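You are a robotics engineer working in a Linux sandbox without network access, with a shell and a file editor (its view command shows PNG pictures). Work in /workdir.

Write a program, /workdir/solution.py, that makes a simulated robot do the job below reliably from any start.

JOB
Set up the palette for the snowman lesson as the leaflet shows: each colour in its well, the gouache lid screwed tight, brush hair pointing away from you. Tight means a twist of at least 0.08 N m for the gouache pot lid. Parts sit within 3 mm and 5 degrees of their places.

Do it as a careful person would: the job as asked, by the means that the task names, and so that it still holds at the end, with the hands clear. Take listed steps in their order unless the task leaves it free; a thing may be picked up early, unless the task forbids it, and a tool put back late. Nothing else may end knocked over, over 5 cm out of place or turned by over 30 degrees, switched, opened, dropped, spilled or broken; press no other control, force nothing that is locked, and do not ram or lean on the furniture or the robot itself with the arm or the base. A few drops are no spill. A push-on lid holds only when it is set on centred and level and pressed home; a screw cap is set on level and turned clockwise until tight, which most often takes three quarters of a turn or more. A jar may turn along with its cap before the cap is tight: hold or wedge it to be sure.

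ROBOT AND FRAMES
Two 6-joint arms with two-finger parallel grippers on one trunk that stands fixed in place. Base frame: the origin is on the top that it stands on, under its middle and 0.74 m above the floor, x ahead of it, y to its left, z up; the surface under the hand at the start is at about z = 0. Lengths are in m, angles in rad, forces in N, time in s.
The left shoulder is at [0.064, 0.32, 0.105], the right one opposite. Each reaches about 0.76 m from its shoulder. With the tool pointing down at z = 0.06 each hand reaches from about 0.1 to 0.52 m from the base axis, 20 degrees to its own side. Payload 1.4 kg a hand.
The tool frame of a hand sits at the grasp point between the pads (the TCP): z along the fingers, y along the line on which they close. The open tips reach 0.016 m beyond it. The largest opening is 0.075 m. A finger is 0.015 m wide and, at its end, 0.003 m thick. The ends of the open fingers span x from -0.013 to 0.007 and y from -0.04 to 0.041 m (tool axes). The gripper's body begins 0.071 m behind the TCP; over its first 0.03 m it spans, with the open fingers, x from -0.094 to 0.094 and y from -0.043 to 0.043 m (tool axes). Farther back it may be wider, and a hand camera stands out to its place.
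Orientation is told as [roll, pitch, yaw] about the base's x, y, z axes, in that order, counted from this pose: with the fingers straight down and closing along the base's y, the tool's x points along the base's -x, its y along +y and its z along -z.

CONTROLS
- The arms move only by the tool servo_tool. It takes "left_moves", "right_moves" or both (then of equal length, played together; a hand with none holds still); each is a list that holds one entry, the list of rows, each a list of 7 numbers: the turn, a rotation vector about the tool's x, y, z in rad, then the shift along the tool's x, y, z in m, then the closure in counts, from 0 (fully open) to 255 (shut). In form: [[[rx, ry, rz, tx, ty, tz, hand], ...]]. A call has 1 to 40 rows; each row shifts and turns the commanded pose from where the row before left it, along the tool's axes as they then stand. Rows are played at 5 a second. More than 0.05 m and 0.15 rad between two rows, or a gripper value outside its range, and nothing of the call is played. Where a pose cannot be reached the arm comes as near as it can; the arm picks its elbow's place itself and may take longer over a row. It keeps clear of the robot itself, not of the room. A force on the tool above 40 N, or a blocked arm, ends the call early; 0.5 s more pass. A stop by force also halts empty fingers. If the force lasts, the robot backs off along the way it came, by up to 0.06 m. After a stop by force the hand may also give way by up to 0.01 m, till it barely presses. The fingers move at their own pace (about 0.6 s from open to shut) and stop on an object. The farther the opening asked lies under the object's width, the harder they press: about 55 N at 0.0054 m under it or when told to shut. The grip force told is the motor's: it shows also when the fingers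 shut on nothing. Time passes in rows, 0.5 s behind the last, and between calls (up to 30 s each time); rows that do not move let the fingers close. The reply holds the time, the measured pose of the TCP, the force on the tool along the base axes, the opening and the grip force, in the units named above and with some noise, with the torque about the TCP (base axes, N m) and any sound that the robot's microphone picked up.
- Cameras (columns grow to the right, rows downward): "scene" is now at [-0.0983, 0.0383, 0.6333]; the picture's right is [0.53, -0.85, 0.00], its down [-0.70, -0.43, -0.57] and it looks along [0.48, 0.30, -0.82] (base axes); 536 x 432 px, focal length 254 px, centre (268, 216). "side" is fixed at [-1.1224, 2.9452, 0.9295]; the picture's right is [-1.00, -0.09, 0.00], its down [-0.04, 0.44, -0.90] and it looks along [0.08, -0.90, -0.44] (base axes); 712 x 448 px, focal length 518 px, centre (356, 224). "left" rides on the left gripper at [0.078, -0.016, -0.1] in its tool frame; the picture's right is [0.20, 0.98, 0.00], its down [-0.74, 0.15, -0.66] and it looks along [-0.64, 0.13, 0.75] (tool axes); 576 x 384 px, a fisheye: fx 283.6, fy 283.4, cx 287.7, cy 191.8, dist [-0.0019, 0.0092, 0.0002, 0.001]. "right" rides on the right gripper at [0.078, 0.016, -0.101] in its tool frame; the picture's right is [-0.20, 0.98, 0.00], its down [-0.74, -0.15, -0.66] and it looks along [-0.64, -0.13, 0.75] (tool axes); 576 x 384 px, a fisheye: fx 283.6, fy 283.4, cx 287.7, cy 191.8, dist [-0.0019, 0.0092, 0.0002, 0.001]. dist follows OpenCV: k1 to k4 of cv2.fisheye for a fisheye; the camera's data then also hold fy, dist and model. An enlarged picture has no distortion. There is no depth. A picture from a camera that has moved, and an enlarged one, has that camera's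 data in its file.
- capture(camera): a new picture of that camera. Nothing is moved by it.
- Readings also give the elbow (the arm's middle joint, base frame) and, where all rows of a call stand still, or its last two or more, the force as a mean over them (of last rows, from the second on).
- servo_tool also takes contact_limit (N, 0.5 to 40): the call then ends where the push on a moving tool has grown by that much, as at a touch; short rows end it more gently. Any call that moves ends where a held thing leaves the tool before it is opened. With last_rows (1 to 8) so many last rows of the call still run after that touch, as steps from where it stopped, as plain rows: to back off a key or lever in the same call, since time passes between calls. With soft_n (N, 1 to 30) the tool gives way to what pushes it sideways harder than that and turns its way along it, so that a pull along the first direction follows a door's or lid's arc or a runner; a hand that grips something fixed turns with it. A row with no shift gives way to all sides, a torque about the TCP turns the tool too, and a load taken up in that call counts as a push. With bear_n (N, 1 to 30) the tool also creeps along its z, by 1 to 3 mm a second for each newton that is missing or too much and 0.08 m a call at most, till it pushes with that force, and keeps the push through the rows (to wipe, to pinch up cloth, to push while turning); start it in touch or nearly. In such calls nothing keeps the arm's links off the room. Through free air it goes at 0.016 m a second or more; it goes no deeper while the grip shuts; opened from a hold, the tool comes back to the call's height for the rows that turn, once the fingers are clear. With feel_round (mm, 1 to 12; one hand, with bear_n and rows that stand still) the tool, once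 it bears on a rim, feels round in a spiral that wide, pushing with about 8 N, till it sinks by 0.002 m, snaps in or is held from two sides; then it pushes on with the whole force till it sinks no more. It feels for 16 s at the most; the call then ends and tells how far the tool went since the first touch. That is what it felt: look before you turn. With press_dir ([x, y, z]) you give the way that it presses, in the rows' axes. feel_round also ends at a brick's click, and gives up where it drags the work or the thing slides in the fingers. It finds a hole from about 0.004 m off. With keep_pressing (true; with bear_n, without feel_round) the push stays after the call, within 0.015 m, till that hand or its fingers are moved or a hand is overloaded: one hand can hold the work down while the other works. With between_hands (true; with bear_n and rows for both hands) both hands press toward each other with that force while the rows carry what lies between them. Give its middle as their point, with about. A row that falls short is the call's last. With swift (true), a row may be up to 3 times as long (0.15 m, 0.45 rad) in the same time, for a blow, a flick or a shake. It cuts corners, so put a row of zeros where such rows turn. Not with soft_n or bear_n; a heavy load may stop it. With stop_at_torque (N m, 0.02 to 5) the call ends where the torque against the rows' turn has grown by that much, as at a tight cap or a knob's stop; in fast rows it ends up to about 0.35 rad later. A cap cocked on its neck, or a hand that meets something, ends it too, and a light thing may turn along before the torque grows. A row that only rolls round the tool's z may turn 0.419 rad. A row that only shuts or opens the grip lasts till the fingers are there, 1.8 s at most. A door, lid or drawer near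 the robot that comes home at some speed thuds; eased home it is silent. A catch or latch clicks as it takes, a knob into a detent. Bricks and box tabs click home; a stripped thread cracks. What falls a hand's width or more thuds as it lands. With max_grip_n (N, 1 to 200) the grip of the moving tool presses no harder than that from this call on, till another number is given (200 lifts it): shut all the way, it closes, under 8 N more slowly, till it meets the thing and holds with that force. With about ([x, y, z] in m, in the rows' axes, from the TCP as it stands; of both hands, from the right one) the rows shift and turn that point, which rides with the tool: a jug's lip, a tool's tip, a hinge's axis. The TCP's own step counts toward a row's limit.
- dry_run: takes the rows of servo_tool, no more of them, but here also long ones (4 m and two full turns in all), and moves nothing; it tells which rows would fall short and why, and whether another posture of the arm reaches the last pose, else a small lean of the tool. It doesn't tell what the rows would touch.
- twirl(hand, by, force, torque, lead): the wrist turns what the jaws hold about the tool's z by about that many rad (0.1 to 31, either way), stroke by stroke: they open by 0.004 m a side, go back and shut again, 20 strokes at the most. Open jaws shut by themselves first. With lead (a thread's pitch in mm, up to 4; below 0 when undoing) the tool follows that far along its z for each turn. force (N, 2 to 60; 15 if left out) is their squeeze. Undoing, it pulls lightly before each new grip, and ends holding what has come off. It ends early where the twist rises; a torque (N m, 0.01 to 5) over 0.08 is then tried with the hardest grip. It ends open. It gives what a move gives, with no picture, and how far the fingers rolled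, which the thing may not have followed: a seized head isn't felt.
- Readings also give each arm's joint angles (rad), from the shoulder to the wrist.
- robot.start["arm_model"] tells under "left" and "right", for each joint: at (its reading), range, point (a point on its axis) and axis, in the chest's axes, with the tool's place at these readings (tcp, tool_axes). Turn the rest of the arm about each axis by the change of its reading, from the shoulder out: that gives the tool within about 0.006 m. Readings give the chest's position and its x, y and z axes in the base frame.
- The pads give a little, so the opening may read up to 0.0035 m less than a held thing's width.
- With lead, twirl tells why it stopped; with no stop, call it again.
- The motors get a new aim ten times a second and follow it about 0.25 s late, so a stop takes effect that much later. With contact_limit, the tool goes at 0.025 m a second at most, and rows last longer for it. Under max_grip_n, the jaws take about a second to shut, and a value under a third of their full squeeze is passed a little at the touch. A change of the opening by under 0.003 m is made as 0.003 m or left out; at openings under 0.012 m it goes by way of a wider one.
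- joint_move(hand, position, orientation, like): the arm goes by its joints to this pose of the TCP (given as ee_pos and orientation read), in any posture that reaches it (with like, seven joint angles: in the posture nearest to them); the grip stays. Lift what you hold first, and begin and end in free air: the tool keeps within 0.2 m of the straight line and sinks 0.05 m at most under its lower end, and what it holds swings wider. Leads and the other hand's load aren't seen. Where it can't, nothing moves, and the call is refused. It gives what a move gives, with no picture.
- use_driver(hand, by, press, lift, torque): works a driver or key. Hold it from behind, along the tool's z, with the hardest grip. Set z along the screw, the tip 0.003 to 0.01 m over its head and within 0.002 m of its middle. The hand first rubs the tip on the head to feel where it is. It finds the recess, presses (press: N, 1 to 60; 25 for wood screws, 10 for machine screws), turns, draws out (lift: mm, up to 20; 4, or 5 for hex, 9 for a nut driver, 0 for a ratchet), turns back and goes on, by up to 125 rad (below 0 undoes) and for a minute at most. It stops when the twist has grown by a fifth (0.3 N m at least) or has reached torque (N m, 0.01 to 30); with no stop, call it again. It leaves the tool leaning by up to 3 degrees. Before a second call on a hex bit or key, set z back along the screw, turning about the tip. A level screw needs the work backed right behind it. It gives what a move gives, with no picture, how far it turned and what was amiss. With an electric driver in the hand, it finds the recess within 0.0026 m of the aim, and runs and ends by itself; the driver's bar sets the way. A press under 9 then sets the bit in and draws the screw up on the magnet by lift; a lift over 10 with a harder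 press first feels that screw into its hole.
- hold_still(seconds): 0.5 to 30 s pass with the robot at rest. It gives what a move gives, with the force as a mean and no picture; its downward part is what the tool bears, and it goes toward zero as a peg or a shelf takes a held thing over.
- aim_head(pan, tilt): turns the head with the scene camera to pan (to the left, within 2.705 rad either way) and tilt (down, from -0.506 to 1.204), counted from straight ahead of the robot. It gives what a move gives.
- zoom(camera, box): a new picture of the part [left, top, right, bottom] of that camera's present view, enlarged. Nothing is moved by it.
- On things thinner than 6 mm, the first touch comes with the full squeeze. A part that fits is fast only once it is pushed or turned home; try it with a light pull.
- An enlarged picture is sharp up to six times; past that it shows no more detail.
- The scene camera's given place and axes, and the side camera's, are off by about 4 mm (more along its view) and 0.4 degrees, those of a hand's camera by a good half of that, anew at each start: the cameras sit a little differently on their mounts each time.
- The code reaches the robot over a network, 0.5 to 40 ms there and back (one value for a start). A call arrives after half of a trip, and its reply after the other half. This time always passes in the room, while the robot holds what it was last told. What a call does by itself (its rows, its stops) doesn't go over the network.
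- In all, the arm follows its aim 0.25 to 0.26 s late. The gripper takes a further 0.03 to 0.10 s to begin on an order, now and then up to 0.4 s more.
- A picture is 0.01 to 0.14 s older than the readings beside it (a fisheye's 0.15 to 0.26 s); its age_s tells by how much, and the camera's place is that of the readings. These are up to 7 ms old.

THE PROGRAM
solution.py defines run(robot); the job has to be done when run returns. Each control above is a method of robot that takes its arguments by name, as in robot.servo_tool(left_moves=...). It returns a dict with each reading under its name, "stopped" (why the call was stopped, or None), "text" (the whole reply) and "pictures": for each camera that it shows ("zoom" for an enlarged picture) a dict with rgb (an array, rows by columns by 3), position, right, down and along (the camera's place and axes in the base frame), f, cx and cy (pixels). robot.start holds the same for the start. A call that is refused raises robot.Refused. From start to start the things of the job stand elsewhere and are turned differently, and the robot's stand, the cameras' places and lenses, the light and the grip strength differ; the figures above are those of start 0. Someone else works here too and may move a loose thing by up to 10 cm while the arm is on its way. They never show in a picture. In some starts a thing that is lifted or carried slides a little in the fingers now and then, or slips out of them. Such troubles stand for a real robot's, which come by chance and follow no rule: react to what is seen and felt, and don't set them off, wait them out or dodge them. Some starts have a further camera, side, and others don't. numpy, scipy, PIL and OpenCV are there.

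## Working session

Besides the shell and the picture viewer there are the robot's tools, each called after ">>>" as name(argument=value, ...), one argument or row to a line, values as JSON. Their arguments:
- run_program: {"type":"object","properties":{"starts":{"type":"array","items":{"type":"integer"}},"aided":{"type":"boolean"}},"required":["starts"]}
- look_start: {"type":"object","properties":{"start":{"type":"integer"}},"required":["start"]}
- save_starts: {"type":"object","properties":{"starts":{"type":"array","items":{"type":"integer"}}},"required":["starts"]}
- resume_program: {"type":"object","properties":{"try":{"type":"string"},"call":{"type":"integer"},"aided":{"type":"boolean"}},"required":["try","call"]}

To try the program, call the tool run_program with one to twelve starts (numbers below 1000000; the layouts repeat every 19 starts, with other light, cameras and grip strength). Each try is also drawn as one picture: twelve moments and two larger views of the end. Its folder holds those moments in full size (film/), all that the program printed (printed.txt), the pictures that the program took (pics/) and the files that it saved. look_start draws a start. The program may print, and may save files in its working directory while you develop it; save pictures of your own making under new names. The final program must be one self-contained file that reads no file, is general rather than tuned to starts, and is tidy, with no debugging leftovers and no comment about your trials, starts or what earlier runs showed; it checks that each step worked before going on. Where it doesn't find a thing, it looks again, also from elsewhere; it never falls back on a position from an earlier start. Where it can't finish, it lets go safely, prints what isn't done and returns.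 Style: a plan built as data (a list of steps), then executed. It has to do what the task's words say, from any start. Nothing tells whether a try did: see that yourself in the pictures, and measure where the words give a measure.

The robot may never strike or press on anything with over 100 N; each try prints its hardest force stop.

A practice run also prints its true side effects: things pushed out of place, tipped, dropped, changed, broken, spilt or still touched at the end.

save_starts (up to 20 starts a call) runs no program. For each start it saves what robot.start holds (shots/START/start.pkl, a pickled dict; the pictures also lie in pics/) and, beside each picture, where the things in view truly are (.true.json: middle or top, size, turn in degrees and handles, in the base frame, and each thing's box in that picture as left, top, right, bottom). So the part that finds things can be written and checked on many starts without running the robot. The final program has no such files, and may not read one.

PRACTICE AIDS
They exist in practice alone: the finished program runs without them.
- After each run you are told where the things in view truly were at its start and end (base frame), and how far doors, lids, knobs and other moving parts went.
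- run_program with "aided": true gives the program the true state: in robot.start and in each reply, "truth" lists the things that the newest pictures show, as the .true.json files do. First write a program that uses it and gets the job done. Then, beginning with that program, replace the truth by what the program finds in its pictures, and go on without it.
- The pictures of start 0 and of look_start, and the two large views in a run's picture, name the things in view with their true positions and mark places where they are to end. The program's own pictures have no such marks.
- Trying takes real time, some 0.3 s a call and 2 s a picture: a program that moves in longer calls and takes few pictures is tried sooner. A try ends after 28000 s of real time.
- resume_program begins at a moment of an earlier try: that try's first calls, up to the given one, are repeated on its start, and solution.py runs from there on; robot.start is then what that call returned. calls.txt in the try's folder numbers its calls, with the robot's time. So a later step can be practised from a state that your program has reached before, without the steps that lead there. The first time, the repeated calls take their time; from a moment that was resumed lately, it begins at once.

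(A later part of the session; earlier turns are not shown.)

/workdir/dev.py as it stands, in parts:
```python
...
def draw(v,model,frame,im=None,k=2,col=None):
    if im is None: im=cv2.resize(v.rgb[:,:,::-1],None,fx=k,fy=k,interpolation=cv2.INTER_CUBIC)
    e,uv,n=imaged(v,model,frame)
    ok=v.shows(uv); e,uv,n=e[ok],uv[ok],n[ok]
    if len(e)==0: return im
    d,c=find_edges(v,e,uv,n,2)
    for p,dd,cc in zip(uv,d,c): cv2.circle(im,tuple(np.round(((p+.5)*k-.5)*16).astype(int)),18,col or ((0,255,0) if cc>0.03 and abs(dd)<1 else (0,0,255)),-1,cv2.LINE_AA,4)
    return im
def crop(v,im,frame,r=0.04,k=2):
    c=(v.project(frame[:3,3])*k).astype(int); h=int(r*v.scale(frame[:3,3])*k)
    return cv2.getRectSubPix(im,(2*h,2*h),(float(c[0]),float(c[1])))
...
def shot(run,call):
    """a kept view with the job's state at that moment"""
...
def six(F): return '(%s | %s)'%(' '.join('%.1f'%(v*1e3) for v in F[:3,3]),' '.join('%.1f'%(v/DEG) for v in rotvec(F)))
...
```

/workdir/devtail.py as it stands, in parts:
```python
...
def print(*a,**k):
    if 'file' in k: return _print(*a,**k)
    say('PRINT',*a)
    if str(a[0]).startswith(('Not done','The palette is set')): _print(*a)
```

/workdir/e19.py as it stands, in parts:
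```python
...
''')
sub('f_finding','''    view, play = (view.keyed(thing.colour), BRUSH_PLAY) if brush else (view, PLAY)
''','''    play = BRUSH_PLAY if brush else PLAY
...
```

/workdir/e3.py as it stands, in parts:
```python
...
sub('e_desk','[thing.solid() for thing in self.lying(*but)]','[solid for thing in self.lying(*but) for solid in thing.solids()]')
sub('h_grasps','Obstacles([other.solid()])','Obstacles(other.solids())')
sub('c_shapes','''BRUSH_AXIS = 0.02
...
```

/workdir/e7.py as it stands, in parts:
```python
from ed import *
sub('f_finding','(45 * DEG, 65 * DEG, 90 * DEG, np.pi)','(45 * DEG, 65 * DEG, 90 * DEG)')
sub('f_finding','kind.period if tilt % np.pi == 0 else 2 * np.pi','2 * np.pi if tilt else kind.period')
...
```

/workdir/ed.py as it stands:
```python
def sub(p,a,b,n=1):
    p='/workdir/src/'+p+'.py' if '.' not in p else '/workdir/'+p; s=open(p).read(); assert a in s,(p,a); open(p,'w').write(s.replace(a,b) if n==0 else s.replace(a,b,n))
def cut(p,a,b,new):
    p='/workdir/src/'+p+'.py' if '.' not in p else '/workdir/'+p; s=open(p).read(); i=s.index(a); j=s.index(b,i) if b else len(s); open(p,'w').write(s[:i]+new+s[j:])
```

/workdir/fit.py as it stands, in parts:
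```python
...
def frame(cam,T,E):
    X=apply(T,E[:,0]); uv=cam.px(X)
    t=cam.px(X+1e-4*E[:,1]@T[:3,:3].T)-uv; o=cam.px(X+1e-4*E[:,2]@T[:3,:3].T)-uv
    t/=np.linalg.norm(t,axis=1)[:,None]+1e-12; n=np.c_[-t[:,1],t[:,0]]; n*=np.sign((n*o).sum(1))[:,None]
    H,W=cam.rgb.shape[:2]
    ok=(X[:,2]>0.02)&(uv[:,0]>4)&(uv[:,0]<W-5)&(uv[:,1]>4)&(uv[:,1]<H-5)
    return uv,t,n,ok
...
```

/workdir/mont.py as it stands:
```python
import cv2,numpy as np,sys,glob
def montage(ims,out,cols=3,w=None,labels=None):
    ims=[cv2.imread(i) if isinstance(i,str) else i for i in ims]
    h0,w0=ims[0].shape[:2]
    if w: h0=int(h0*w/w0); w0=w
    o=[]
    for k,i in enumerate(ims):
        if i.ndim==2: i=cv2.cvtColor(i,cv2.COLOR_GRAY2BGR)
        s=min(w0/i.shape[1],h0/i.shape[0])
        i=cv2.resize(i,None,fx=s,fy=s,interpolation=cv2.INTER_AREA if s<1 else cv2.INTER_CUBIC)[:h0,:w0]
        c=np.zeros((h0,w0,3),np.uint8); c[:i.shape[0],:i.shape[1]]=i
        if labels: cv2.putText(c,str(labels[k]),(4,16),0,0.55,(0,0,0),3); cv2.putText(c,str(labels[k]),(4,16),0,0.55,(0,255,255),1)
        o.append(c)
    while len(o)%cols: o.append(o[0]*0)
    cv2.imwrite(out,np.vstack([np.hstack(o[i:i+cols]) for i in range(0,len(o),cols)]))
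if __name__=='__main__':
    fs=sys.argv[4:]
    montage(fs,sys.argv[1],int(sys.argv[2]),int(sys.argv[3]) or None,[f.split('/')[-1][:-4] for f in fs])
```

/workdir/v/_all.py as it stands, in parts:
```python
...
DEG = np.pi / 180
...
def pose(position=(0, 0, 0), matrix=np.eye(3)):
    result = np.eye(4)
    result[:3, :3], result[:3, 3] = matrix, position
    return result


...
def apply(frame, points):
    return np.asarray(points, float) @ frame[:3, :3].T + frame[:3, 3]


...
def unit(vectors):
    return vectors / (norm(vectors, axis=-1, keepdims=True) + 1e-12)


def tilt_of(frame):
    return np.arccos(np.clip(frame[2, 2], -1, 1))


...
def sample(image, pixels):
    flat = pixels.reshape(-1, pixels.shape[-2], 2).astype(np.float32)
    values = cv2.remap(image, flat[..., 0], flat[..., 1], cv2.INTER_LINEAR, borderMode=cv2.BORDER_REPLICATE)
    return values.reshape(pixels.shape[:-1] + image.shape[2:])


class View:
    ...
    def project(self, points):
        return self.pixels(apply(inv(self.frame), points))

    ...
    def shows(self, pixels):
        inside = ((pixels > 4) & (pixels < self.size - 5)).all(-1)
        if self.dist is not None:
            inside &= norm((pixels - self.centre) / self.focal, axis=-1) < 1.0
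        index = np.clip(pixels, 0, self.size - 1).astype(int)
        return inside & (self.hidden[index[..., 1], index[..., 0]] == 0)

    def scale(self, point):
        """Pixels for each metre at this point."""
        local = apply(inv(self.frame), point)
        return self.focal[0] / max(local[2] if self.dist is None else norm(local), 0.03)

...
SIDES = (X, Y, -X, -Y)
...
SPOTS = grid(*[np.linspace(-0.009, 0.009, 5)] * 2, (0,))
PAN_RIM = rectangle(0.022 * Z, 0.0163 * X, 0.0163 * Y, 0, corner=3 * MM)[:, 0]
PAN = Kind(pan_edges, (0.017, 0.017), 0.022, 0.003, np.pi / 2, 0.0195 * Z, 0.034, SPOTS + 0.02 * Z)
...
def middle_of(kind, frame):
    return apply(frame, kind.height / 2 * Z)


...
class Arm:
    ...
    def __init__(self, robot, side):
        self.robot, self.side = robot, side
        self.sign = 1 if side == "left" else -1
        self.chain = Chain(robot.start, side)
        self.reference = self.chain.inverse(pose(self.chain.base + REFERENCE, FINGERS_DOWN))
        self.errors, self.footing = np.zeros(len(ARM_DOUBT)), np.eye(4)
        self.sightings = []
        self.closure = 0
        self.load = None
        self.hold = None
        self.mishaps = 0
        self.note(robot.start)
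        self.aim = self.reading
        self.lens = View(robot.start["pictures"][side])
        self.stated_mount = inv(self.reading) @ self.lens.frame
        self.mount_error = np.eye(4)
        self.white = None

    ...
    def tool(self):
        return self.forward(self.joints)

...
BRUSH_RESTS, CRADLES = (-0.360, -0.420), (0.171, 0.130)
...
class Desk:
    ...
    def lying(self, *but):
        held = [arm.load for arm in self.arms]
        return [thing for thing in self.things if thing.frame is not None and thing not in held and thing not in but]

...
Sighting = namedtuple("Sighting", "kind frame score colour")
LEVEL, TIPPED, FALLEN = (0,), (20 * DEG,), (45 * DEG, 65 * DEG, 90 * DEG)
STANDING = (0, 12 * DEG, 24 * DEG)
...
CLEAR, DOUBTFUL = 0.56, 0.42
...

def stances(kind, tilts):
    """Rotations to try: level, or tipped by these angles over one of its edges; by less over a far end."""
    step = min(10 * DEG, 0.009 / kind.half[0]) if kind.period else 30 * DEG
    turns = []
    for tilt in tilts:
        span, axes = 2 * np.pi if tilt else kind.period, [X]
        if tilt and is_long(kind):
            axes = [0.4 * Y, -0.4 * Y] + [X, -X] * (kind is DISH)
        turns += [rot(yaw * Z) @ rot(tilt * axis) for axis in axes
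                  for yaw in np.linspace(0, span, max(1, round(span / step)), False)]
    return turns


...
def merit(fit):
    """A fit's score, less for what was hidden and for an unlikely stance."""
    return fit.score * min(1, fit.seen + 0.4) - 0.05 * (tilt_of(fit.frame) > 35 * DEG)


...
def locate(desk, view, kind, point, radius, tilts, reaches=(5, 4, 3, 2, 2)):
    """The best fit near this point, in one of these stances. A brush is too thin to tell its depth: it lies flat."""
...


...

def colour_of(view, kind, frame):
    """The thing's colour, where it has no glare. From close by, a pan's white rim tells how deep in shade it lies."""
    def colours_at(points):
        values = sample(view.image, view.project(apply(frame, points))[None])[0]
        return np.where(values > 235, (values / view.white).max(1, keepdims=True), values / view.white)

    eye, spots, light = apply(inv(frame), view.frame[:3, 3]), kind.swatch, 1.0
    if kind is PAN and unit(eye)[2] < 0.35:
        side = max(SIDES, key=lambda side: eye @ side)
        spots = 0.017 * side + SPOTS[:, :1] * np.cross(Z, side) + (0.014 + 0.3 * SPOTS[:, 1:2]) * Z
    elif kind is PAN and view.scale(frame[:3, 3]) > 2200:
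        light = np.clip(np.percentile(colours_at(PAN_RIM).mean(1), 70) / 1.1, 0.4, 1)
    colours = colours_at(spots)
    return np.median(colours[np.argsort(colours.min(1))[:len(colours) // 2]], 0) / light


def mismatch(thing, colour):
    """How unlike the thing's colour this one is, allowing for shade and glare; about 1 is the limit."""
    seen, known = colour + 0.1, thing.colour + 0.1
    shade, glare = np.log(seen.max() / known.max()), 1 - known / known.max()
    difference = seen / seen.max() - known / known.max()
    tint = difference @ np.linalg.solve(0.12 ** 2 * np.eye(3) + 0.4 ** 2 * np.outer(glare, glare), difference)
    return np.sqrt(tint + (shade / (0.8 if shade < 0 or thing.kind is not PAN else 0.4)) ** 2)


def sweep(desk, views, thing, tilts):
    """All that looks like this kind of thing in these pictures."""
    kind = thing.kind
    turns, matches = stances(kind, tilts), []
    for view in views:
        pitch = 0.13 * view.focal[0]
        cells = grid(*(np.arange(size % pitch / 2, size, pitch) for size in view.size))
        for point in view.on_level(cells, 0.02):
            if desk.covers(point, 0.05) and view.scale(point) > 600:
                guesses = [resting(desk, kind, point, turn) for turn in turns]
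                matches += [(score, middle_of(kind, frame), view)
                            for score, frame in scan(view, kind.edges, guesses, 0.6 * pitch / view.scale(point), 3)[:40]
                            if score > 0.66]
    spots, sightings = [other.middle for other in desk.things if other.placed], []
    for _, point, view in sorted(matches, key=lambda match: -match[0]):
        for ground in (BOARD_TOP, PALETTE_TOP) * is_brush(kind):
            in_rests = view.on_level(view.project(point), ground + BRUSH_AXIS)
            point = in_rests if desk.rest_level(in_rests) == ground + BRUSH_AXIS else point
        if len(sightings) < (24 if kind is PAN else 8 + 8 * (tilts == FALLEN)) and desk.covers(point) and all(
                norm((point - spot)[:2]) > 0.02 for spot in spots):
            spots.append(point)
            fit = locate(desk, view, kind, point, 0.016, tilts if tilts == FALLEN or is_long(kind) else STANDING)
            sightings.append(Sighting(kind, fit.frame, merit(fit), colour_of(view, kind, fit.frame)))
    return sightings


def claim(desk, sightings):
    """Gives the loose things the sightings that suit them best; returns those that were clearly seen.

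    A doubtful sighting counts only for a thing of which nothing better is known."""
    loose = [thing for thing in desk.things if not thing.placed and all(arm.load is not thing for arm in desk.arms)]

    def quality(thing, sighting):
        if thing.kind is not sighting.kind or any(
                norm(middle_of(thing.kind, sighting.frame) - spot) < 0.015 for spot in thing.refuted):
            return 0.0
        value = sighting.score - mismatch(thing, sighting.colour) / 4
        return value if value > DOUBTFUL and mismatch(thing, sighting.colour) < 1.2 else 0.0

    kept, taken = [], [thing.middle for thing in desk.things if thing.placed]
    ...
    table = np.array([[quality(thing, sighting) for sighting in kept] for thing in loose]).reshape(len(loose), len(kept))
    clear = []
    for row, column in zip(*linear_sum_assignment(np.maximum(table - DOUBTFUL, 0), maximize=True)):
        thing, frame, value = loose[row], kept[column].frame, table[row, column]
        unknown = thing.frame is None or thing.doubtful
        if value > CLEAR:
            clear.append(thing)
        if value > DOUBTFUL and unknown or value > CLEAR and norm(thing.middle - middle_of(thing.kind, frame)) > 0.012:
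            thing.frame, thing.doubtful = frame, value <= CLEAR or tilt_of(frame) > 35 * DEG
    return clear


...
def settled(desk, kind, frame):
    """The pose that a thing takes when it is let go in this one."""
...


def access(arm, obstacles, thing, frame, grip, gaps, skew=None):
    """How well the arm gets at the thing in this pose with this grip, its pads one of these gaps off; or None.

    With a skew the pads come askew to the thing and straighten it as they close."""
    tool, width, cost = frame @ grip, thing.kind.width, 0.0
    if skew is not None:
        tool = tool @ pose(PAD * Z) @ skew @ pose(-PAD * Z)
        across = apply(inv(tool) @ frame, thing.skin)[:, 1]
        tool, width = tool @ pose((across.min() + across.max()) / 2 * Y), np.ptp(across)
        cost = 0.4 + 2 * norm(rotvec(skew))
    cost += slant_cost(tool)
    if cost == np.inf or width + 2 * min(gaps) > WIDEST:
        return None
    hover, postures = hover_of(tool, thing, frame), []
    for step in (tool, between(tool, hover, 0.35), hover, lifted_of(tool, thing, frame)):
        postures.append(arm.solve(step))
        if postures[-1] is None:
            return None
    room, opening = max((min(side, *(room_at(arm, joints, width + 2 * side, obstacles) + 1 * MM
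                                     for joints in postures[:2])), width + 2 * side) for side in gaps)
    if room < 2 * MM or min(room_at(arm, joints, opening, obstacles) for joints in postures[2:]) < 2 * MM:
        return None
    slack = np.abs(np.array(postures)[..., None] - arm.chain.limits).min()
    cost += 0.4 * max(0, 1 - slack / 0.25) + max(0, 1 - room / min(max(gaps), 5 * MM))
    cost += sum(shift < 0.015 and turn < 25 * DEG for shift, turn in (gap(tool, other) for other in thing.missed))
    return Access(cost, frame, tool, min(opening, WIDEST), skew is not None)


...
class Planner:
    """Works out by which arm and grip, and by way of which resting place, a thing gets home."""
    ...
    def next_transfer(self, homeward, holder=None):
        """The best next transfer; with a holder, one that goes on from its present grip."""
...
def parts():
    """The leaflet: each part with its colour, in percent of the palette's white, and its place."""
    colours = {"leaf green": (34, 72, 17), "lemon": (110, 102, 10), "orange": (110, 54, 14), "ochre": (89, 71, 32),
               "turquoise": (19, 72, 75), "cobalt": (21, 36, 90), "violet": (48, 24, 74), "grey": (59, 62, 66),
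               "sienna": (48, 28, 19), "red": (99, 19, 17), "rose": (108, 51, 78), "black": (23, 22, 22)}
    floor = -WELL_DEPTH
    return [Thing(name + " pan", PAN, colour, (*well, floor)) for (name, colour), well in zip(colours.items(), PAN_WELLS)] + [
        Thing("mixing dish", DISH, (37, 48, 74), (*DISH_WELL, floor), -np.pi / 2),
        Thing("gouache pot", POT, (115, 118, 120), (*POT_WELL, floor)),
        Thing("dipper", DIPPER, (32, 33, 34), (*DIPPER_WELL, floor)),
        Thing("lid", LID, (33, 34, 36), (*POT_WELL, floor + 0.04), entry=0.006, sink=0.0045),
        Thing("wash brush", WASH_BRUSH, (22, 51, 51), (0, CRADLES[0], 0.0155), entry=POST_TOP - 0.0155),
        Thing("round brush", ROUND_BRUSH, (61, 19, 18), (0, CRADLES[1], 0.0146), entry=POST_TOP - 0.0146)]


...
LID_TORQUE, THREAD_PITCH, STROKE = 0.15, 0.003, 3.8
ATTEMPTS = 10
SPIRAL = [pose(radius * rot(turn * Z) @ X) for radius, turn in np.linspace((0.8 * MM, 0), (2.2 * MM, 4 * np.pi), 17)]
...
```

```bash
cd /workdir && sed -n 331,640p src/i_job.py
```

```text
        thing = arm.load
        self.carry(arm, frame)
        tool = frame @ inv(arm.hold)
        arm.slide(raised(tool, 0.035))
        arm.slide(raised(tool, 0.007), speed=0.12, contact_limit=TOUCH_FORCE)
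        arm.slide(raised(tool, -0.008), speed=0.04, contact_limit=5)
        self.check_grip(arm)
        if arm.tool[2, 3] > tool[2, 3] + 0.011:
            self.desk.blocked.append(frame[:3, 3])
            raise Trouble("something lies where the %s was to rest" % thing.name)
        self.release(arm)
        thing.frame = settled(self.desk, thing.kind, thing.frame)

    def unload(self, arm):
        """Sets the load down on a free spot however it is held, or else right under the hand."""
        thing, hold = arm.load, arm.hold
        turns = [rot(yaw * Z) @ (arm.tool @ hold)[:3, :3] for yaw in np.arange(0, 360, 30) * DEG]
        for frame in itertools.chain.from_iterable(Planner(self.desk, thing).spots(turns)):
            over = raised(frame @ inv(hold), 0.04)
            if self.has_room(arm, over) and arm.straight(raised(over, -0.05), start=over):
                with contextlib.suppress(Trouble):
                    self.travel(arm, over)
                break
        drop = apply(arm.tool @ hold, thing.skin)[:, 2].min() + 0.005
        arm.slide(raised(arm.tool, -drop), speed=0.08, contact_limit=TOUCH_FORCE)
        self.release(arm)
        thing.frame = settled(self.desk, thing.kind, thing.frame)

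    def line_up(self, arm, home):
        """Carries the load to its place; gives the palette's pose as this hand sees it."""
        desk = self.desk
        close = self.carry(arm, desk.palette @ home)
        views = [arm.look(), close]
        fit = self.palette_in(views, arm)
        if fit.score < 0.6:
            fit = self.palette_in(views, arm, True)
        if fit.score < 0.6 or gap(fit.frame, desk.palette)[0] > 0.012:
            self.desk_doubted = True
            raise Trouble("the palette is not where it was seen")
        seen = inv(arm.tool) @ fit.frame
        arm.learn(seen, fit.covariance, desk.palette)
        return arm.tool @ seen

    def take_aim(self, arm, palette, home, height):
        """Holds the load at this height over its place till it is seen to be steady; gives the palette's pose."""
        desk, thing = self.desk, arm.load
        for _ in range(4):
            hold = arm.hold
            arm.slide(raised(palette @ home, height) @ inv(hold), speed=0.2)
            self.check_grip(arm)
            view = self.inspect_load(arm)
            palette = refine([view.without(desk.hulls(view))], palette_edges, palette, palette,
                             np.repeat([1 * MM, 0.15 * DEG], 3), (8, 5, 3, 2, 2)).frame
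            self.check_hold(arm, hold, palette @ home)
            if norm(apply(hold, thing.skin) - apply(arm.hold, thing.skin), axis=1).max() < 2 * MM:
                break
        return palette

    def insert(self, arm, home):
        """Lowers the load into its place. Where it catches on the rim, it is circled under a light push."""
        def over(height):
            return raised(palette @ home, height) @ inv(arm.hold)

        def goes_down():
            arm.slide(over(-1.2 * MM), speed=0.06, contact_limit=TOUCH_FORCE)
            self.check_grip(arm)
            return arm.tool[2, 3] < over(2.8 * MM)[2, 3]

        palette, entry = self.line_up(arm, home), arm.load.entry
        arm.slide(over(entry + 0.016))
        for _ in range(4):
            palette = self.take_aim(arm, palette, home, entry + 0.006)
            arm.slide(over(entry + 0.003), speed=0.1)
            if goes_down():
                return
            pushing = over(arm.tool[2, 3] - over(1.2 * MM)[2, 3])
            arm.slide(*(offset @ pushing for offset in SPIRAL), pushing, speed=0.03)
            if goes_down():
                return
            arm.slide(over(entry + 0.011), speed=0.2)
        self.desk_doubted = True
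        raise Trouble("the %s does not go into its place" % arm.load.name)

    def confirm(self, arm, thing):
        """Looks from the hand whether the thing sits in its place."""
        desk, kind = self.desk, thing.kind
        view = arm.look(thing.middle, 0.06 + kind.half[0])
        view.frame = desk.palette @ inv(self.palette_in([view], arm).frame) @ view.frame
        view = view.without(desk.hulls(view, thing))
        home = aligned(kind, desk.palette @ thing.home, thing.frame)
        fit = fit_in_place(view, thing, home)
        if fit.score < LIKELY or not is_brush(kind):
            fit = close_fit(desk, view, kind, thing.middle, fit)
        thing.placed = fit.score > 0.45 and is_home(thing, fit.frame, home)
        if fit.score > 0.45:
            thing.frame = fit.frame
        return thing.placed

    # ---- the lid

    def turn_lid(self, arm, angle):
        """Turns the lid along its thread, clockwise if above zero, as far as the wrist goes.

        Gives how far it went, and whether the twist stopped it."""
        tool, first = arm.tool, arm.joints[5]
        centre, path = pose((tool @ arm.hold)[:3, 3]), []
        for count, turn in enumerate(np.sign(angle) * np.arange(0.03, abs(angle), 0.095)):
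            sunk = min(0.5 * count, 1) * MM + THREAD_PITCH * turn / (2 * np.pi)
            joints = arm.solve(raised(centre @ turned(-turn * Z) @ inv(centre) @ tool, -sunk))
            if joints is None:
                break
            path.append(joints)
        reason = arm.play(arm.rows(path), stop_at_torque=LID_TORQUE * (1 if angle > 0 else 4))
        return abs(arm.joints[5] - first), reason is not None

    def stroke(self, lid):
        """Grips the lid on the pot and turns it once; tells whether it has come to a firm stop."""
        planner = Planner(self.desk, lid)
        seats = planner.seats(planner.keys)
        if not seats:
            raise Trouble("no hand can turn the lid")
        (arm, index), seat = min(seats.items(), key=lambda item: item[1].cost)
        self.employ(arm)
        arm.open_to(WIDEST)
        self.travel(arm, hover_of(seat.tool, lid, lid.frame))
        if not self.confirm(arm, lid):
            raise Trouble("the lid does not sit on the pot")
        grip = planner.grips[index]
        self.grasp(arm, lid, pose(lid.frame[:3, 3], seat.frame[:3, :3]) @ grip, lid.kind.width + 0.012)
        arm.load, arm.hold = lid, inv(grip)
        try:
            firm = self.turn_lid(arm, STROKE)[1]
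            if firm:
                slack, firm = self.turn_lid(arm, 1.0)
                firm = firm and slack < 0.5
        finally:
            self.release(arm)
        if not self.confirm(arm, lid):
            raise Trouble("the lid does not sit on the pot")
        return firm

    # ---- the steps; each tells whether it is done

    def place(self, name):
        thing = self.things[name]
        if thing.kind is LID and not self.things["gouache pot"].placed:
            raise Trouble("the gouache pot is not in its well")
        if not thing.placed:
            self.advance(thing)
        return thing.placed

    def tighten(self, name):
        """Turns the lid till it stops firmly with its thread used up."""
        lid = self.things[name]
        if self.place(name) and not self.lid_tight:
            firm = self.stroke(lid)
            sunk = (self.desk.palette @ lid.home)[2, 3] - lid.frame[2, 3]
            self.lid_tight = firm and sunk > lid.sink - 1.5 * MM
        return self.lid_tight

    def advance(self, thing, homeward=True):
        """Makes one transfer: home if the grip allows it, else to a resting place."""
        desk = self.desk
        arm = next((arm for arm in self.arms if arm.load is thing), None)
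        transfer = None
        if arm is None:
            if thing.frame is None:
                self.find(thing)
            for other in lying_on(desk, thing):
                return self.advance(other, False)
            transfer = self.approach(thing, homeward)
            if thing.placed:
                return
            if transfer is None:
                other = hindrance(desk, thing) if homeward else None
                if other is None:
                    if thing.doubtful:
                        thing.refute()
                    thing.doubtful = self.desk_doubted = True
                    raise Trouble("no hand gets at the %s" % thing.name)
                return self.advance(other, False)
            arm = transfer.arm
            self.pick(thing, transfer)
        if transfer is None or transfer.pick.askew or arm.opening > thing.kind.width + 1 * MM:
            self.inspect_load(arm)
            transfer = Planner(desk, thing).next_transfer(homeward, arm)
            if transfer is None:
                return self.unload(arm)
        if not transfer.home:
            return self.rest(arm, transfer.put.frame)
        self.insert(arm, inv(desk.palette) @ transfer.put.frame)
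        try:
            if thing.kind is LID:
                self.turn_lid(arm, STROKE)
        finally:
            self.release(arm)
        if not self.confirm(arm, thing):
            raise Trouble("the %s does not sit in its place" % thing.name)

    def clear_hands(self):
        for arm in self.arms:
            self.back_off(arm)
            if arm.load is not None:
                self.unload(arm)
        for arm in self.arms:
            self.take_posture(arm, PARKED)

    def review(self):
        """Looks at the palette with the head's camera; what is not seen in its place counts as undone."""
        desk = self.desk
        for arm in self.arms:
            self.take_posture(arm, SWUNG_BACK + PARKED)
        self.check_palette()
        views = [self.head_view(apply(desk.palette, (0, side, 0.01)), 0.125) for side in (0.095, -0.095)]
        for thing in desk.things:
            if thing.placed and not (thing.kind is POT and self.things["lid"].placed):
                view = views[int(thing.home[1, 3] < 0)]
                home = desk.palette @ thing.home
                fit = fit_in_place(view.without(desk.hulls(view, thing)), thing, home)
                thing.placed = (fit.score > 0.5 and is_home(thing, fit.frame, home, 1.5)
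                                and mismatch(thing, colour_of(view, thing.kind, fit.frame)) < 1.2)
        return True

    def recover(self, troubles):
        """Frees the hands after a trouble, and looks over the desk anew if the troubles go on."""
        for arm in self.arms:
            self.back_off(arm)
            arm.mishaps += 1
            if arm.load is not None and arm.mishaps > 2:
                self.unload(arm)
        if self.desk is not None and (self.desk_doubted or troubles % 3 == 0):
            self.desk_doubted = False
            self.survey([thing for thing in self.desk.lying() if not thing.placed], False)
            self.check_palette()

    def carry_out(self, step):
        """Works at a step till it is done or the attempts are used up."""
        attempts, troubles, pending = 0, 0, False
        while attempts < ATTEMPTS:
            try:
                if pending:
                    pending = False
                    self.recover(troubles)
                for arm in self.arms:
                    if arm.load is not None and (arm.load.name,) != step.arguments:
                        self.advance(arm.load, False)
                if step.action(self, *step.arguments):
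                    return True
                attempts += 1
            except (Trouble, self.robot.Refused) as trouble:
                print("%s: %s" % (step.words, trouble))
                attempts, troubles, pending = attempts + getattr(trouble, "attempts", 1), troubles + 1, True
        with contextlib.suppress(Trouble, self.robot.Refused):
            self.recover(1)
        return False


# ------------------------------------------------------------------- the plan

Step = namedtuple("Step", "words action arguments")


def make_plan():
    """The leaflet's steps in its order."""
    plan = []
    for thing in parts():
        plan.append(Step("put the %s in its place" % thing.name, Job.place, (thing.name,)))
        if thing.kind is LID:
            plan.append(Step("screw the lid tight", Job.tighten, (thing.name,)))
    return plan


PREPARATION = [Step("find the palette", Job.orient, ()), Step("look over the desk", Job.look_round, ())]
REVIEW = Step("look over the palette", Job.review, ())


def run(robot):
    job, plan = Job(robot), make_plan()
    undone = plan
    if all(job.carry_out(step) for step in PREPARATION):
        for step in plan + [REVIEW]:
            job.carry_out(step)
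        undone = [step for step in plan if not job.carry_out(step)]
        with contextlib.suppress(Trouble, robot.Refused):
            job.clear_hands()
    for step in undone:
        print("Not done:", step.words)
    if not undone:
        print("The palette is set up.")
```

```bash
cd /workdir && cat ed.py dev.py h.py && cat t14.py && ls runs/020_start8/views | sed -n '60,130p' | tr '\n' ' ' && ls runs/020_start8/states | tr '\n' ' '
```

```text
def sub(p,a,b,n=1):
    p='/workdir/src/'+p+'.py' if '.' not in p else '/workdir/'+p; s=open(p).read(); assert a in s,(p,a); open(p,'w').write(s.replace(a,b) if n==0 else s.replace(a,b,n))
def cut(p,a,b,new):
    p='/workdir/src/'+p+'.py' if '.' not in p else '/workdir/'+p; s=open(p).read(); i=s.index(a); j=s.index(b,i) if b else len(s); open(p,'w').write(s[:i]+new+s[j:])
import sys,glob,pickle,importlib
def source(upto='z'):
    return ''.join(open(f).read() for f in sorted(glob.glob('/workdir/src/*.py')) if f.split('/')[-1][0]<=upto)
open('/workdir/v/_all.py','w').write(source())
sys.path.insert(0,'/workdir/v')
from _all import *
from mont import montage
np.set_printoptions(suppress=True,linewidth=200)
def load(run): return pickle.load(open(glob.glob('/workdir/runs/'+run+'/log.pkl')[0],'rb'))
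def views(log):
    out=[];last=None
    for n,k,r in log:
        if 'left_ee_pos' in r: last=r
        if n in('zoom','capture'):
            c=View(list(r['pictures'].values())[0]); c.name=k['camera']; c.kind=n; c.reading=last; out.append(c)
    return out
def draw(v,model,frame,im=None,k=2,col=None):
    if im is None: im=cv2.resize(v.rgb[:,:,::-1],None,fx=k,fy=k,interpolation=cv2.INTER_CUBIC)
    e,uv,n=imaged(v,model,frame)
    ok=v.shows(uv); e,uv,n=e[ok],uv[ok],n[ok]
    if len(e)==0: return im
    d,c=find_edges(v,e,uv,n,2)
    for p,dd,cc in zip(uv,d,c): cv2.circle(im,tuple(np.round(((p+.5)*k-.5)*16).astype(int)),18,col or ((0,255,0) if cc>0.03 and abs(dd)<1 else (0,0,255)),-1,cv2.LINE_AA,4)
    return im
def crop(v,im,frame,r=0.04,k=2):
    c=(v.project(frame[:3,3])*k).astype(int); h=int(r*v.scale(frame[:3,3])*k)
    return cv2.getRectSubPix(im,(2*h,2*h),(float(c[0]),float(c[1])))
def plane(v,frame,a,b,ra,rb,res=0.0001,gain=1):
    """rectify the plane through frame origin spanned by a (right), b (up); 5 mm grid"""
    A,B=np.meshgrid(np.arange(ra[0],ra[1],res),np.arange(rb[1],rb[0],-res))
    o=np.clip(sample(v.rgb,v.project(apply(frame,A[...,None]*a+B[...,None]*b)))*float(gain),0,255).astype(np.uint8)[:,:,::-1].copy()
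    for x in np.arange(np.ceil(ra[0]*200),ra[1]*200):
        for y in np.arange(np.ceil(rb[0]*200),rb[1]*200):
            cv2.circle(o,(int(round((x/200-ra[0])/res)),int(round((rb[1]-y/200)/res))),3 if x==0 and y==0 else 1,(0,0,255),-1)
    return o
def shot(run,call):
    """a kept view with the job's state at that moment"""
    f=glob.glob('/workdir/runs/%s/views/%04d_*.pkl'%(run,call))[0]; d=pickle.load(open(f,'rb')); v=View.__new__(View); v.gate=None; v.__dict__.update(d['view'])
    v.rgb=cv2.imdecode(v.rgb,1); v.hidden=cv2.imdecode(v.hidden,0); v.image=cv2.GaussianBlur(v.rgb.astype(np.float32),(0,0),0.7)
    class R: start=pickle.load(open(f.split('/views')[0]+'/start.pkl','rb')); Refused=Exception
    job=Job(R); st=d['state']
    for a,e in zip(job.arms,st['arms']): a.__dict__.update(e); a.footing=e.get('footing',pose(a.errors[6:9])); a.errors=np.r_[a.errors,0,0][:11]; a.load=e['load'] and job.things[e['load']]
    for n,e in st['things'].items(): job.things[n].__dict__.update(e)
    job.desk=Desk(st['desk'][0],list(job.things.values()),job.arms); job.desk.palette=st['desk'][1]; job.white=st['white']; job.truth=d['truth']
    return v,job
def six(F): return '(%s | %s)'%(' '.join('%.1f'%(v*1e3) for v in F[:3,3]),' '.join('%.1f'%(v/DEG) for v in rotvec(F)))
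def tinted(v,im):
    m=cv2.resize(v.hidden,im.shape[1::-1],interpolation=cv2.INTER_NEAREST); c,_=cv2.findContours(m,cv2.RETR_LIST,cv2.CHAIN_APPROX_SIMPLE); cv2.drawContours(im,c,-1,(255,128,0),1); return im
"""harness for head surveys"""
from dev import *
import pickle,time,sys,re,os
T=pickle.load(open('truth.pkl','rb'))
OFF={0:0,1:0,4:0,6:0,7:-.1,9:-.1,15:-.35,2:-.4,3:-.4,8:-.4,11:-.4,14:-.4,17:-.4,5:-.5,10:-.5,12:-.5,16:-.5,18:-.5,13:-.6}
TN={'round brush':'crimson sable brush','wash brush':'teal wash brush','gouache pot':'square gouache pot','dipper':'steel dipper'}
def tname(t): return TN.get(t.name,t.name.replace(' pan',' paint pan'))
def layout(run): return int(run.split('start')[1])%19
def true_frame(job,t,x,L):
    P=pose((.35,.285+OFF[L],PALETTE_TOP)); R=rot(x['yaw']*DEG*Z); c=np.array(x['centre'])
    if x.get('tilt',0)>3:
        l=apply(inv(P),c); out=min([(abs(l[0]+.17),-X),(abs(l[0]-.17),X),(abs(l[1]-.45),Y)],key=lambda a:a[0])[1]
        R=rot(np.cross(Z,out)*x['tilt']*DEG)@R
    return job.desk.origin@inv(P)@pose(c-R[:,2]*t.kind.height/2,R)
def start_truth(job,L):
    out={}
    for t in job.desk.things:
        x=T[L].get(tname(t))
        if t.kind is ROUND_BRUSH: x=dict(centre=(.35,-.135+OFF[L],.029),yaw=0)
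        if x: out[t.name]=true_frame(job,t,x,L)
    return out
def calls(run,tag='head'): return [int(os.path.basename(f)[:4]) for f in sorted(glob.glob('runs/%s/views/*_%s.pkl'%(run,tag)))]
def surveys(run,n=3):
    """first n postures: lists of tiles"""
    cs=calls(run); groups=[[cs[0]]]
    for a,b in zip(cs,cs[1:]):
        if b==a+1: groups[-1].append(b)
        elif b-a<5 and len(groups)<n: groups.append([b])
        else: break
    return [g[1:] for g in groups if len(g)>5]
RUNS=['018_start%d'%s for s in(0,1,2,4,5,13)]+['013_start3','013_start12']
from dev import *
import pickle,time,sys
T=pickle.load(open('truth.pkl','rb'))
OFF={0:0,1:0,4:0,6:0,7:-.1,9:-.1,15:-.35,2:-.4,3:-.4,8:-.4,11:-.4,14:-.4,17:-.4,5:-.5,10:-.5,12:-.5,16:-.5,18:-.5,13:-.6}
class Fake:
    def __init__(s,start): s.start=start
NAMES=['leaf green','lemon','orange','ochre','turquoise','cobalt','violet','grey','sienna','red','rose','black']
def world(L):
    st=pickle.load(open('shots/%d/start.pkl'%L,'rb')); arms=[Arm(Fake(st),s) for s in('left','right')]
    P=pose((.35,.285+OFF[L],PALETTE_TOP)); th=[]
    def put(t,key,flip=0):
        x=[v for n,v in T[L].items() if key in n]
        if not x: return
        x=x[0]; R=rot(x['yaw']*DEG*Z); c=np.array(x['centre'])
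        if x['tilt']>3:
            l=apply(inv(P),c); out=min([(abs(l[0]+.17),-X),(abs(l[0]-.17),X),(abs(l[1]-.45),Y)],key=lambda a:a[0])[1]
            R=rot(np.cross(Z,out)*x['tilt']*DEG)@R
        t.frame=pose(c-R[:,2]*t.kind.height/2,R)
    for n,w in zip(NAMES,PAN_WELLS): t=Thing(n,PAN,(0,0,0),(*w,-.009)); put(t,n+' '); th.append(t)
    t=Thing('dish',DISH,(0,0,0),(*DISH_WELL,-.009),-np.pi/2); t.frame=pose((.3,.015+OFF[L],.009),rot(0*Z)); put(t,'dish'); th.append(t)
    t=Thing('pot',POT,(0,0,0),(*POT_WELL,-.009)); put(t,'pot'); th.append(t)
    t=Thing('dipper',DIPPER,(0,0,0),(*DIPPER_WELL,-.009)); put(t,'dipper'); th.append(t)
    t=Thing('teal',WASH_BRUSH,(0,0,0),(0,.171,.0155)); t.frame=pose((.35,-.075+OFF[L],.025)); th.append(t)
    t=Thing('redb',ROUND_BRUSH,(0,0,0),(0,.13,.014)); t.frame=pose((.35,-.13+OFF[L],.023)); th.append(t)
    return Desk(P,th,arms)
if __name__=='__main__':
  for L in map(int,sys.argv[1:]) if sys.argv[1:] else range(19):
    d=world(L); out=[]; t0=time.time()
    for t in d.things:
        if t.frame is None: out.append(t.name[:4]+':?'); continue
        o=''
        for k in range(3):
            p=Planner(d,t); tr=p.next_transfer(True)
            if tr is None: o+='NONE'; break
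            sl=lambda a:np.arccos(-a.tool[2,2])/DEG
            o+='%s%.0f/%.0f'%(tr.arm.side[0],sl(tr.pick),sl(tr.put))+('*' if gap(tr.pick.tool,tr.pick.frame@tr.grip)[1]>.01 else '')+('!%.1f'%tr.pick.cost if tr.pick.cost>1.5 else '')
            if tr.home: break
            t.frame=settled(d,t.kind,tr.put.frame); o+='~>' if tilt_of(tr.put.frame)>.1 else '>'
        out.append(t.name[:4]+':'+o)
        t.frame=d.palette@t.home
    print(L,OFF[L],' '.join(out),'%.0fs'%(time.time()-t0))
0144_left_zoom.pkl 0150_left_zoom.pkl 0152_left_zoom.pkl 0158_left_zoom.pkl 0160_left_zoom.pkl 0169_right_zoom.pkl 0176_right_zoom.pkl 0177_right_wide.pkl 0180_right_zoom.pkl 0186_right_zoom.pkl 0189_left_zoom.pkl 0195_left_zoom.pkl 0197_left_zoom.pkl 0198_left_zoom.pkl 0206_head.pkl 0207_head.pkl 0208_head.pkl 0209_head.pkl 0210_head.pkl 0211_head.pkl 0212_head.pkl 0213_head.pkl 0214_head.pkl 0215_head.pkl 0216_head.pkl 0217_head.pkl 0220_right_zoom.pkl 0227_right_zoom.pkl 0228_right_wide.pkl 0231_right_zoom.pkl 0237_right_zoom.pkl 0240_left_zoom.pkl 0250_head.pkl 0251_head.pkl 0252_head.pkl 0253_head.pkl 0254_head.pkl 0255_head.pkl 0256_head.pkl 0257_head.pkl 0258_head.pkl 0259_head.pkl 0260_head.pkl 0262_head.pkl 0263_head.pkl 0264_head.pkl 0265_head.pkl 0266_head.pkl 0267_head.pkl 0268_head.pkl 0269_head.pkl 0270_head.pkl 0271_head.pkl 0272_head.pkl 0275_head.pkl 0276_head.pkl 0277_head.pkl 0278_head.pkl 0279_head.pkl 0280_head.pkl 0281_head.pkl 0282_head.pkl 0283_head.pkl 0284_head.pkl 0285_head.pkl 0288_left_wide.pkl 0290_left_wide.pkl 0292_left_wide.pkl 0294_left_wide.pkl 0296_left_wide.pkl 0298_left_wide.pkl 0002.pkl 0040.pkl 0068.pkl 0111.pkl 0130.pkl 0150.pkl 0186.pkl 0237.pkl 0419.pkl 0471.pkl 0515.pkl 0534.pkl 0554.pkl 0592.pkl 0611.pkl 0655.pkl 0674.pkl 0694.pkl 0728.pkl 0747.pkl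 0766.pkl 0771.pkl 0941.pkl 
```

```bash
cd /workdir && export OMP_NUM_THREADS=1 && cat > e21.py <<'EOF'
from ed import *
sub('f_finding','(45 * DEG, 65 * DEG, 90 * DEG)','(45 * DEG, 65 * DEG, 90 * DEG, np.pi)')
sub('f_finding','span, axes = 2 * np.pi if tilt else kind.period, [X]','span, axes = 2 * np.pi if tilt % np.pi else kind.period, [X]')
sub('i_job','(0, CRADLES[1], 0.0146)','(0.0009, CRADLES[1], 0.0146)')
sub('i_job','ATTEMPTS = 10','ATTEMPTS = 20')
sub('h_grasps','cost += sum(shift < 0.015','cost += 2 * sum(shift < 0.015')
EOF
python e21.py && cat > t69.py <<'EOF'
from h import *
run='020_start8'
v,job=shot(run,251)
t=job.things['violet pan']; print(t.frame, t.refuted, job.truth.get('violet paint pan'))
rounds=[[shot(run,c)[0] for c in range(a,a+10)] for a in (251,263,276)]
for views in rounds:
    for tilts in (LEVEL,TIPPED,FALLEN):
        t0=time.time()
        s=sweep(job.desk,views,t,tilts)
        near=[x for x in s if norm(middle_of(PAN,x.frame)[:2]-(0.144,-0.105))<0.03]
        print(len(s),'%.0fs'%(time.time()-t0),[(middle_of(PAN,x.frame).round(3),round(tilt_of(x.frame)/DEG),round(x.score,2),x.colour.round(2),round(mismatch(t,x.colour),2)) for x in near])
EOF
python t69.py
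```

```text
None [] {'name': 'violet paint pan', 'centre': [0.144, -0.105, 0.011], 'size': [0.034, 0.034, 0.022], 'yaw': -105.0, 'tilt': 180, 'foot_top_z': [0.0, 0.022]}
10 3s []
17 5s []
24 15s [(array([ 0.147, -0.096,  0.012]), 174, np.float64(0.89), array([0.27, 0.23, 0.32], dtype=float32), np.float64(1.65))]
10 3s []
19 5s []
24 15s [(array([ 0.147, -0.095,  0.012]), 174, np.float64(0.9), array([0.26, 0.22, 0.32], dtype=float32), np.float64(1.64))]
11 3s []
15 5s [(array([ 0.141, -0.105,  0.017]), 24, np.float64(0.45), array([0.86, 0.87, 0.87], dtype=float32), np.float64(2.28))]
24 15s [(array([ 0.147, -0.096,  0.012]), 174, np.float64(0.9), array([0.27, 0.22, 0.32], dtype=float32), np.float64(1.59))]
```

```bash
cd /workdir && export OMP_NUM_THREADS=1 && cat > t70.py <<'EOF'
from h import *
run='020_start8'
ims=[]
p=np.array([0.147,-0.096,0.012])
for c in list(range(251,261))+[288,290,292,294,296,298]:
    v,job=shot(run,c)
    px=v.project(p)
    if not v.shows(px[None])[0]: continue
    fit=locate(job.desk,v,PAN,p,0.02,(np.pi,))
    print(c,v.scale(p).round(),round(fit.score,2),six(fit.frame),colour_of(v,PAN,fit.frame).round(2), apply(inv(fit.frame),v.frame[:3,3]).round(2), v.white)
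    im=cv2.resize(v.rgb[:,:,::-1],None,fx=4,fy=4,interpolation=cv2.INTER_CUBIC)
    ims.append(cv2.resize(crop(v,im,pose(p),0.04,4),(400,400)))
    ims.append(cv2.resize(crop(v,draw(v,pan_edges,fit.frame,k=4),pose(p),0.04,4),(400,400)))
cv2.imwrite('v/a.png',np.hstack(ims[:4]))
EOF
python t70.py
```

```text
252 1133.0 0.94 (146.8 -94.4 23.1 | 139.6 104.0 -3.4) [0.27 0.23 0.32] [-0.04 -0.21 -0.62] [229.45258 208.98851 179.66951]
253 1106.0 0.95 (146.8 -94.3 23.0 | 139.7 104.0 -3.3) [0.27 0.22 0.32] [-0.04 -0.21 -0.62] [229.45258 208.98851 179.66951]
254 1078.0 0.95 (146.8 -94.4 23.2 | 140.0 104.3 -3.1) [0.27 0.23 0.32] [-0.03 -0.21 -0.61] [229.45258 208.98851 179.66951]
288 734.0 0.82 (146.5 -94.1 21.3 | -142.4 -109.8 -0.2) [0.16 0.09 0.23] [ 0.28 -0.12 -0.22] [253.11339 232.49655 201.42851]
```

View /workdir/v/a.png

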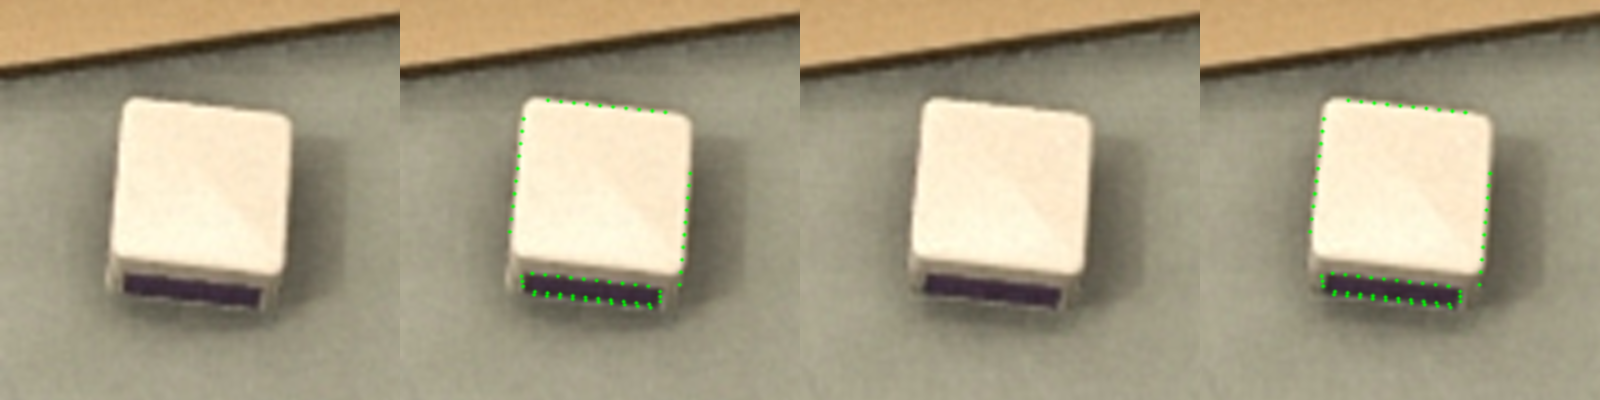

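```bash
cd /workdir && export OMP_NUM_THREADS=1 && cat > e22.py <<'EOF'
from ed import *
cut('f_finding','def colour_of','def mismatch','''def colour_of(view, kind, frame):
    """The thing's colour, where it has no glare. A pan's white rim or wall tells how deep in shade it lies."""
    def colours_at(points):
        values = sample(view.image, view.project(apply(frame, points))[None])[0]
        return np.where(values > 235, (values / view.white).max(1, keepdims=True), values / view.white)

    eye, spots, whites = apply(inv(frame), view.frame[:3, 3]), kind.swatch, None
    if kind is PAN and unit(eye)[2] < 0.35:
        side = max(SIDES, key=lambda side: eye @ side)
        strip = 0.017 * side + SPOTS[:, :1] * np.cross(Z, side) + 0.2 * SPOTS[:, 1:2] * Z
        spots, whites = strip + 0.014 * Z, strip + 0.005 * Z
    elif kind is PAN and view.scale(frame[:3, 3]) > 2200:
        whites = PAN_RIM
    light = 1.0 if whites is None else np.clip(np.percentile(colours_at(whites).mean(1), 70) / 1.1, 0.4, 1)
    colours = colours_at(spots)
    return np.median(colours[np.argsort(colours.min(1))[:len(colours) // 2]], 0) / light


''')
EOF
python e22.py && cat > t69.py <<'EOF'
from h import *
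run='020_start8'
v,job=shot(run,251)
t=job.things['violet pan']
rounds=[[shot(run,c)[0] for c in range(a,a+10)] for a in (251,)]
for views in rounds:
    for tilts in (FALLEN,):
        s=sweep(job.desk,views,t,tilts)
        for x in sorted(s,key=lambda x:-x.score):
            m=middle_of(PAN,x.frame); o=min([o for o in job.desk.things if o.frame is not None],key=lambda o:norm(o.middle-m))
            print(m.round(3),round(tilt_of(x.frame)/DEG),round(x.score,2),x.colour.round(2),round(mismatch(t,x.colour),2),o.name,round(norm(o.middle-m)*1e3))
v,job=shot(run,288); fit=locate(job.desk,v,PAN,np.array([0.147,-0.096,0.012]),0.02,(np.pi,)); c=colour_of(v,PAN,fit.frame); print(c,[(t.name,round(mismatch(t,c),1)) for t in job.desk.things[:12]])
EOF
python t69.py
```

```text
[ 0.147 -0.096  0.012] 174 0.89 [0.48 0.41 0.58] 1.34 rose pan 124
[0.111 0.015 0.01 ] 178 0.86 [0.49 0.35 0.37] 2.47 rose pan 11
[ 0.279 -0.02   0.036] 174 0.78 [0.55 0.43 0.27] 4.05 ochre pan 10
[0.461 0.186 0.02 ] 174 0.73 [0.2  0.16 0.11] 3.4 black pan 3
[0.391 0.28  0.019] 175 0.73 [0.34 0.21 0.13] 4.42 sienna pan 9
[0.418 0.128 0.019] 177 0.72 [0.66 0.18 0.12] 6.39 red pan 5
[ 0.38 -0.02  0.04] 99 0.63 [0.3  0.44 0.24] 4.1 lemon pan 14
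[0.238 0.144 0.02 ] 174 0.6 [0.43 0.41 0.45] 2.05 gouache pot 11
[0.416 0.071 0.035] 177 0.59 [0.75 0.73 0.69] 2.28 red pan 57
[0.383 0.273 0.029] 42 0.59 [0.49 0.29 0.22] 4.3 sienna pan 11
[0.326 0.369 0.011] 172 0.58 [0.43 0.43 0.42] 2.35 grey pan 10
[ 0.414 -0.115  0.043] 46 0.58 [0.22 0.36 0.9 ] 3.04 cobalt pan 21
[0.453 0.181 0.029] 44 0.57 [0.24 0.23 0.23] 2.47 black pan 11
[ 0.532 -0.206  0.029] 47 0.54 [0.77 0.26 0.25] 5.53 cobalt pan 138
[ 0.294 -0.325  0.044] 66 0.52 [0.54 0.63 0.82] 1.89 mixing dish 46
[ 0.546 -0.019  0.023] 69 0.52 [0.34 0.32 0.31] 2.38 leaf green pan 122
[ 0.262 -0.192  0.034] 176 0.52 [0.5  0.44 0.37] 2.69 mixing dish 173
[ 0.261 -0.08   0.035] 177 0.5 [0.52 0.46 0.39] 2.68 ochre pan 65
[0.298 0.442 0.011] 176 0.48 [0.36 0.27 0.07] 5.63 grey pan 85
[ 0.537 -0.208  0.026] 54 0.47 [0.89 0.26 0.25] 5.96 cobalt pan 143
[ 0.255 -0.339  0.032] 48 0.44 [0.5  0.37 0.27] 3.72 mixing dish 56
[ 0.265 -0.109  0.041] 93 0.44 [0.67 0.65 0.64] 2.22 ochre pan 92
[ 0.265 -0.156  0.04 ] 97 0.41 [0.85 0.85 0.84] 2.3 ochre pan 138
[0.434 0.484 0.024] 63 0.4 [0.83 0.65 0.3 ] 5.09 grey pan 168
[0.3301664 0.1747666 0.4585619] [('leaf green pan', np.float64(5.0)), ('lemon pan', np.float64(5.2)), ('orange pan', np.float64(4.6)), ('ochre pan', np.float64(4.8)), ('turquoise pan', np.float64(4.4)), ('cobalt pan', np.float64(2.5)), ('violet pan', np.float64(0.7)), ('grey pan', np.float64(3.9)), ('sienna pan', np.float64(4.1)), ('red pan', np.float64(4.0)), ('rose pan', np.float64(2.9)), ('black pan', np.float64(4.6))]
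```

```bash
cd /workdir && export OMP_NUM_THREADS=1 && cat > e23.py <<'EOF'
from ed import *
sub('f_finding','''    spots, sightings = [other.middle for other in desk.things if other.placed], []
''','''    sightings = []
    spots = [other.middle for other in desk.lying() if other.placed or tilts == FALLEN and not other.doubtful]
''')
sub('f_finding','''        value = sighting.score - mismatch(thing, sighting.colour) / 4
        return value if value > DOUBTFUL and mismatch(thing, sighting.colour) < 1.2 else 0.0
''','''        unlike = mismatch(thing, sighting.colour) * (0.5 if has_fallen(sighting.frame) else 1)
        value = sighting.score - unlike / 4
        return value if value > DOUBTFUL and unlike < 1.2 else 0.0
''')
sub('f_finding','value <= CLEAR or tilt_of(frame) > 35 * DEG','value <= CLEAR or has_fallen(frame)')
sub('f_finding','0.05 * (tilt_of(fit.frame) > 35 * DEG)','0.05 * has_fallen(fit.frame)')
sub('f_finding','''def stances(kind''','''def has_fallen(frame):
    return tilt_of(frame) > 35 * DEG


def stances(kind''')
sub('f_finding','''    A doubtful sighting counts only for a thing of which nothing better is known."""''','''    A doubtful sighting counts only for a thing of which nothing better is known. A fallen thing shows little colour."""''')
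EOF
python e23.py && cat > t71.py <<'EOF'
from h import *
run='020_start8'
v,job=shot(run,251)
t=job.things['violet pan']
views=[shot(run,c)[0] for c in range(251,261)]
s=[]
for tilts in (LEVEL,TIPPED,FALLEN):
    s+=sweep(job.desk,views,t,tilts); print([x.name for x in claim(job.desk,s)], t.frame is not None and six(t.frame))
d=job.desk
for k in range(4):
    t0=time.time(); tr=Planner(d,t).next_transfer(True)
    if tr is None: print('NONE',time.time()-t0); break
    sl=lambda a:np.arccos(-a.tool[2,2])/DEG
    print(tr.arm.side,'%.1f'%tr.cost,'%.0f/%.0f'%(sl(tr.pick),sl(tr.put)),tr.home,six(tr.put.frame),round(tilt_of(tr.put.frame)/DEG),'%.0fs'%(time.time()-t0))
    if tr.home: break
    t.frame=settled(d,t.kind,tr.put.frame)
EOF
python t71.py
```

```text
['grey pan', 'sienna pan', 'red pan', 'rose pan', 'black pan'] False
['grey pan', 'sienna pan', 'red pan', 'rose pan', 'black pan'] False
['violet pan', 'grey pan', 'sienna pan', 'red pan', 'rose pan', 'black pan'] (146.8 -94.4 23.1 | 139.6 104.0 -3.4)
NONE 9.61759328842163
```

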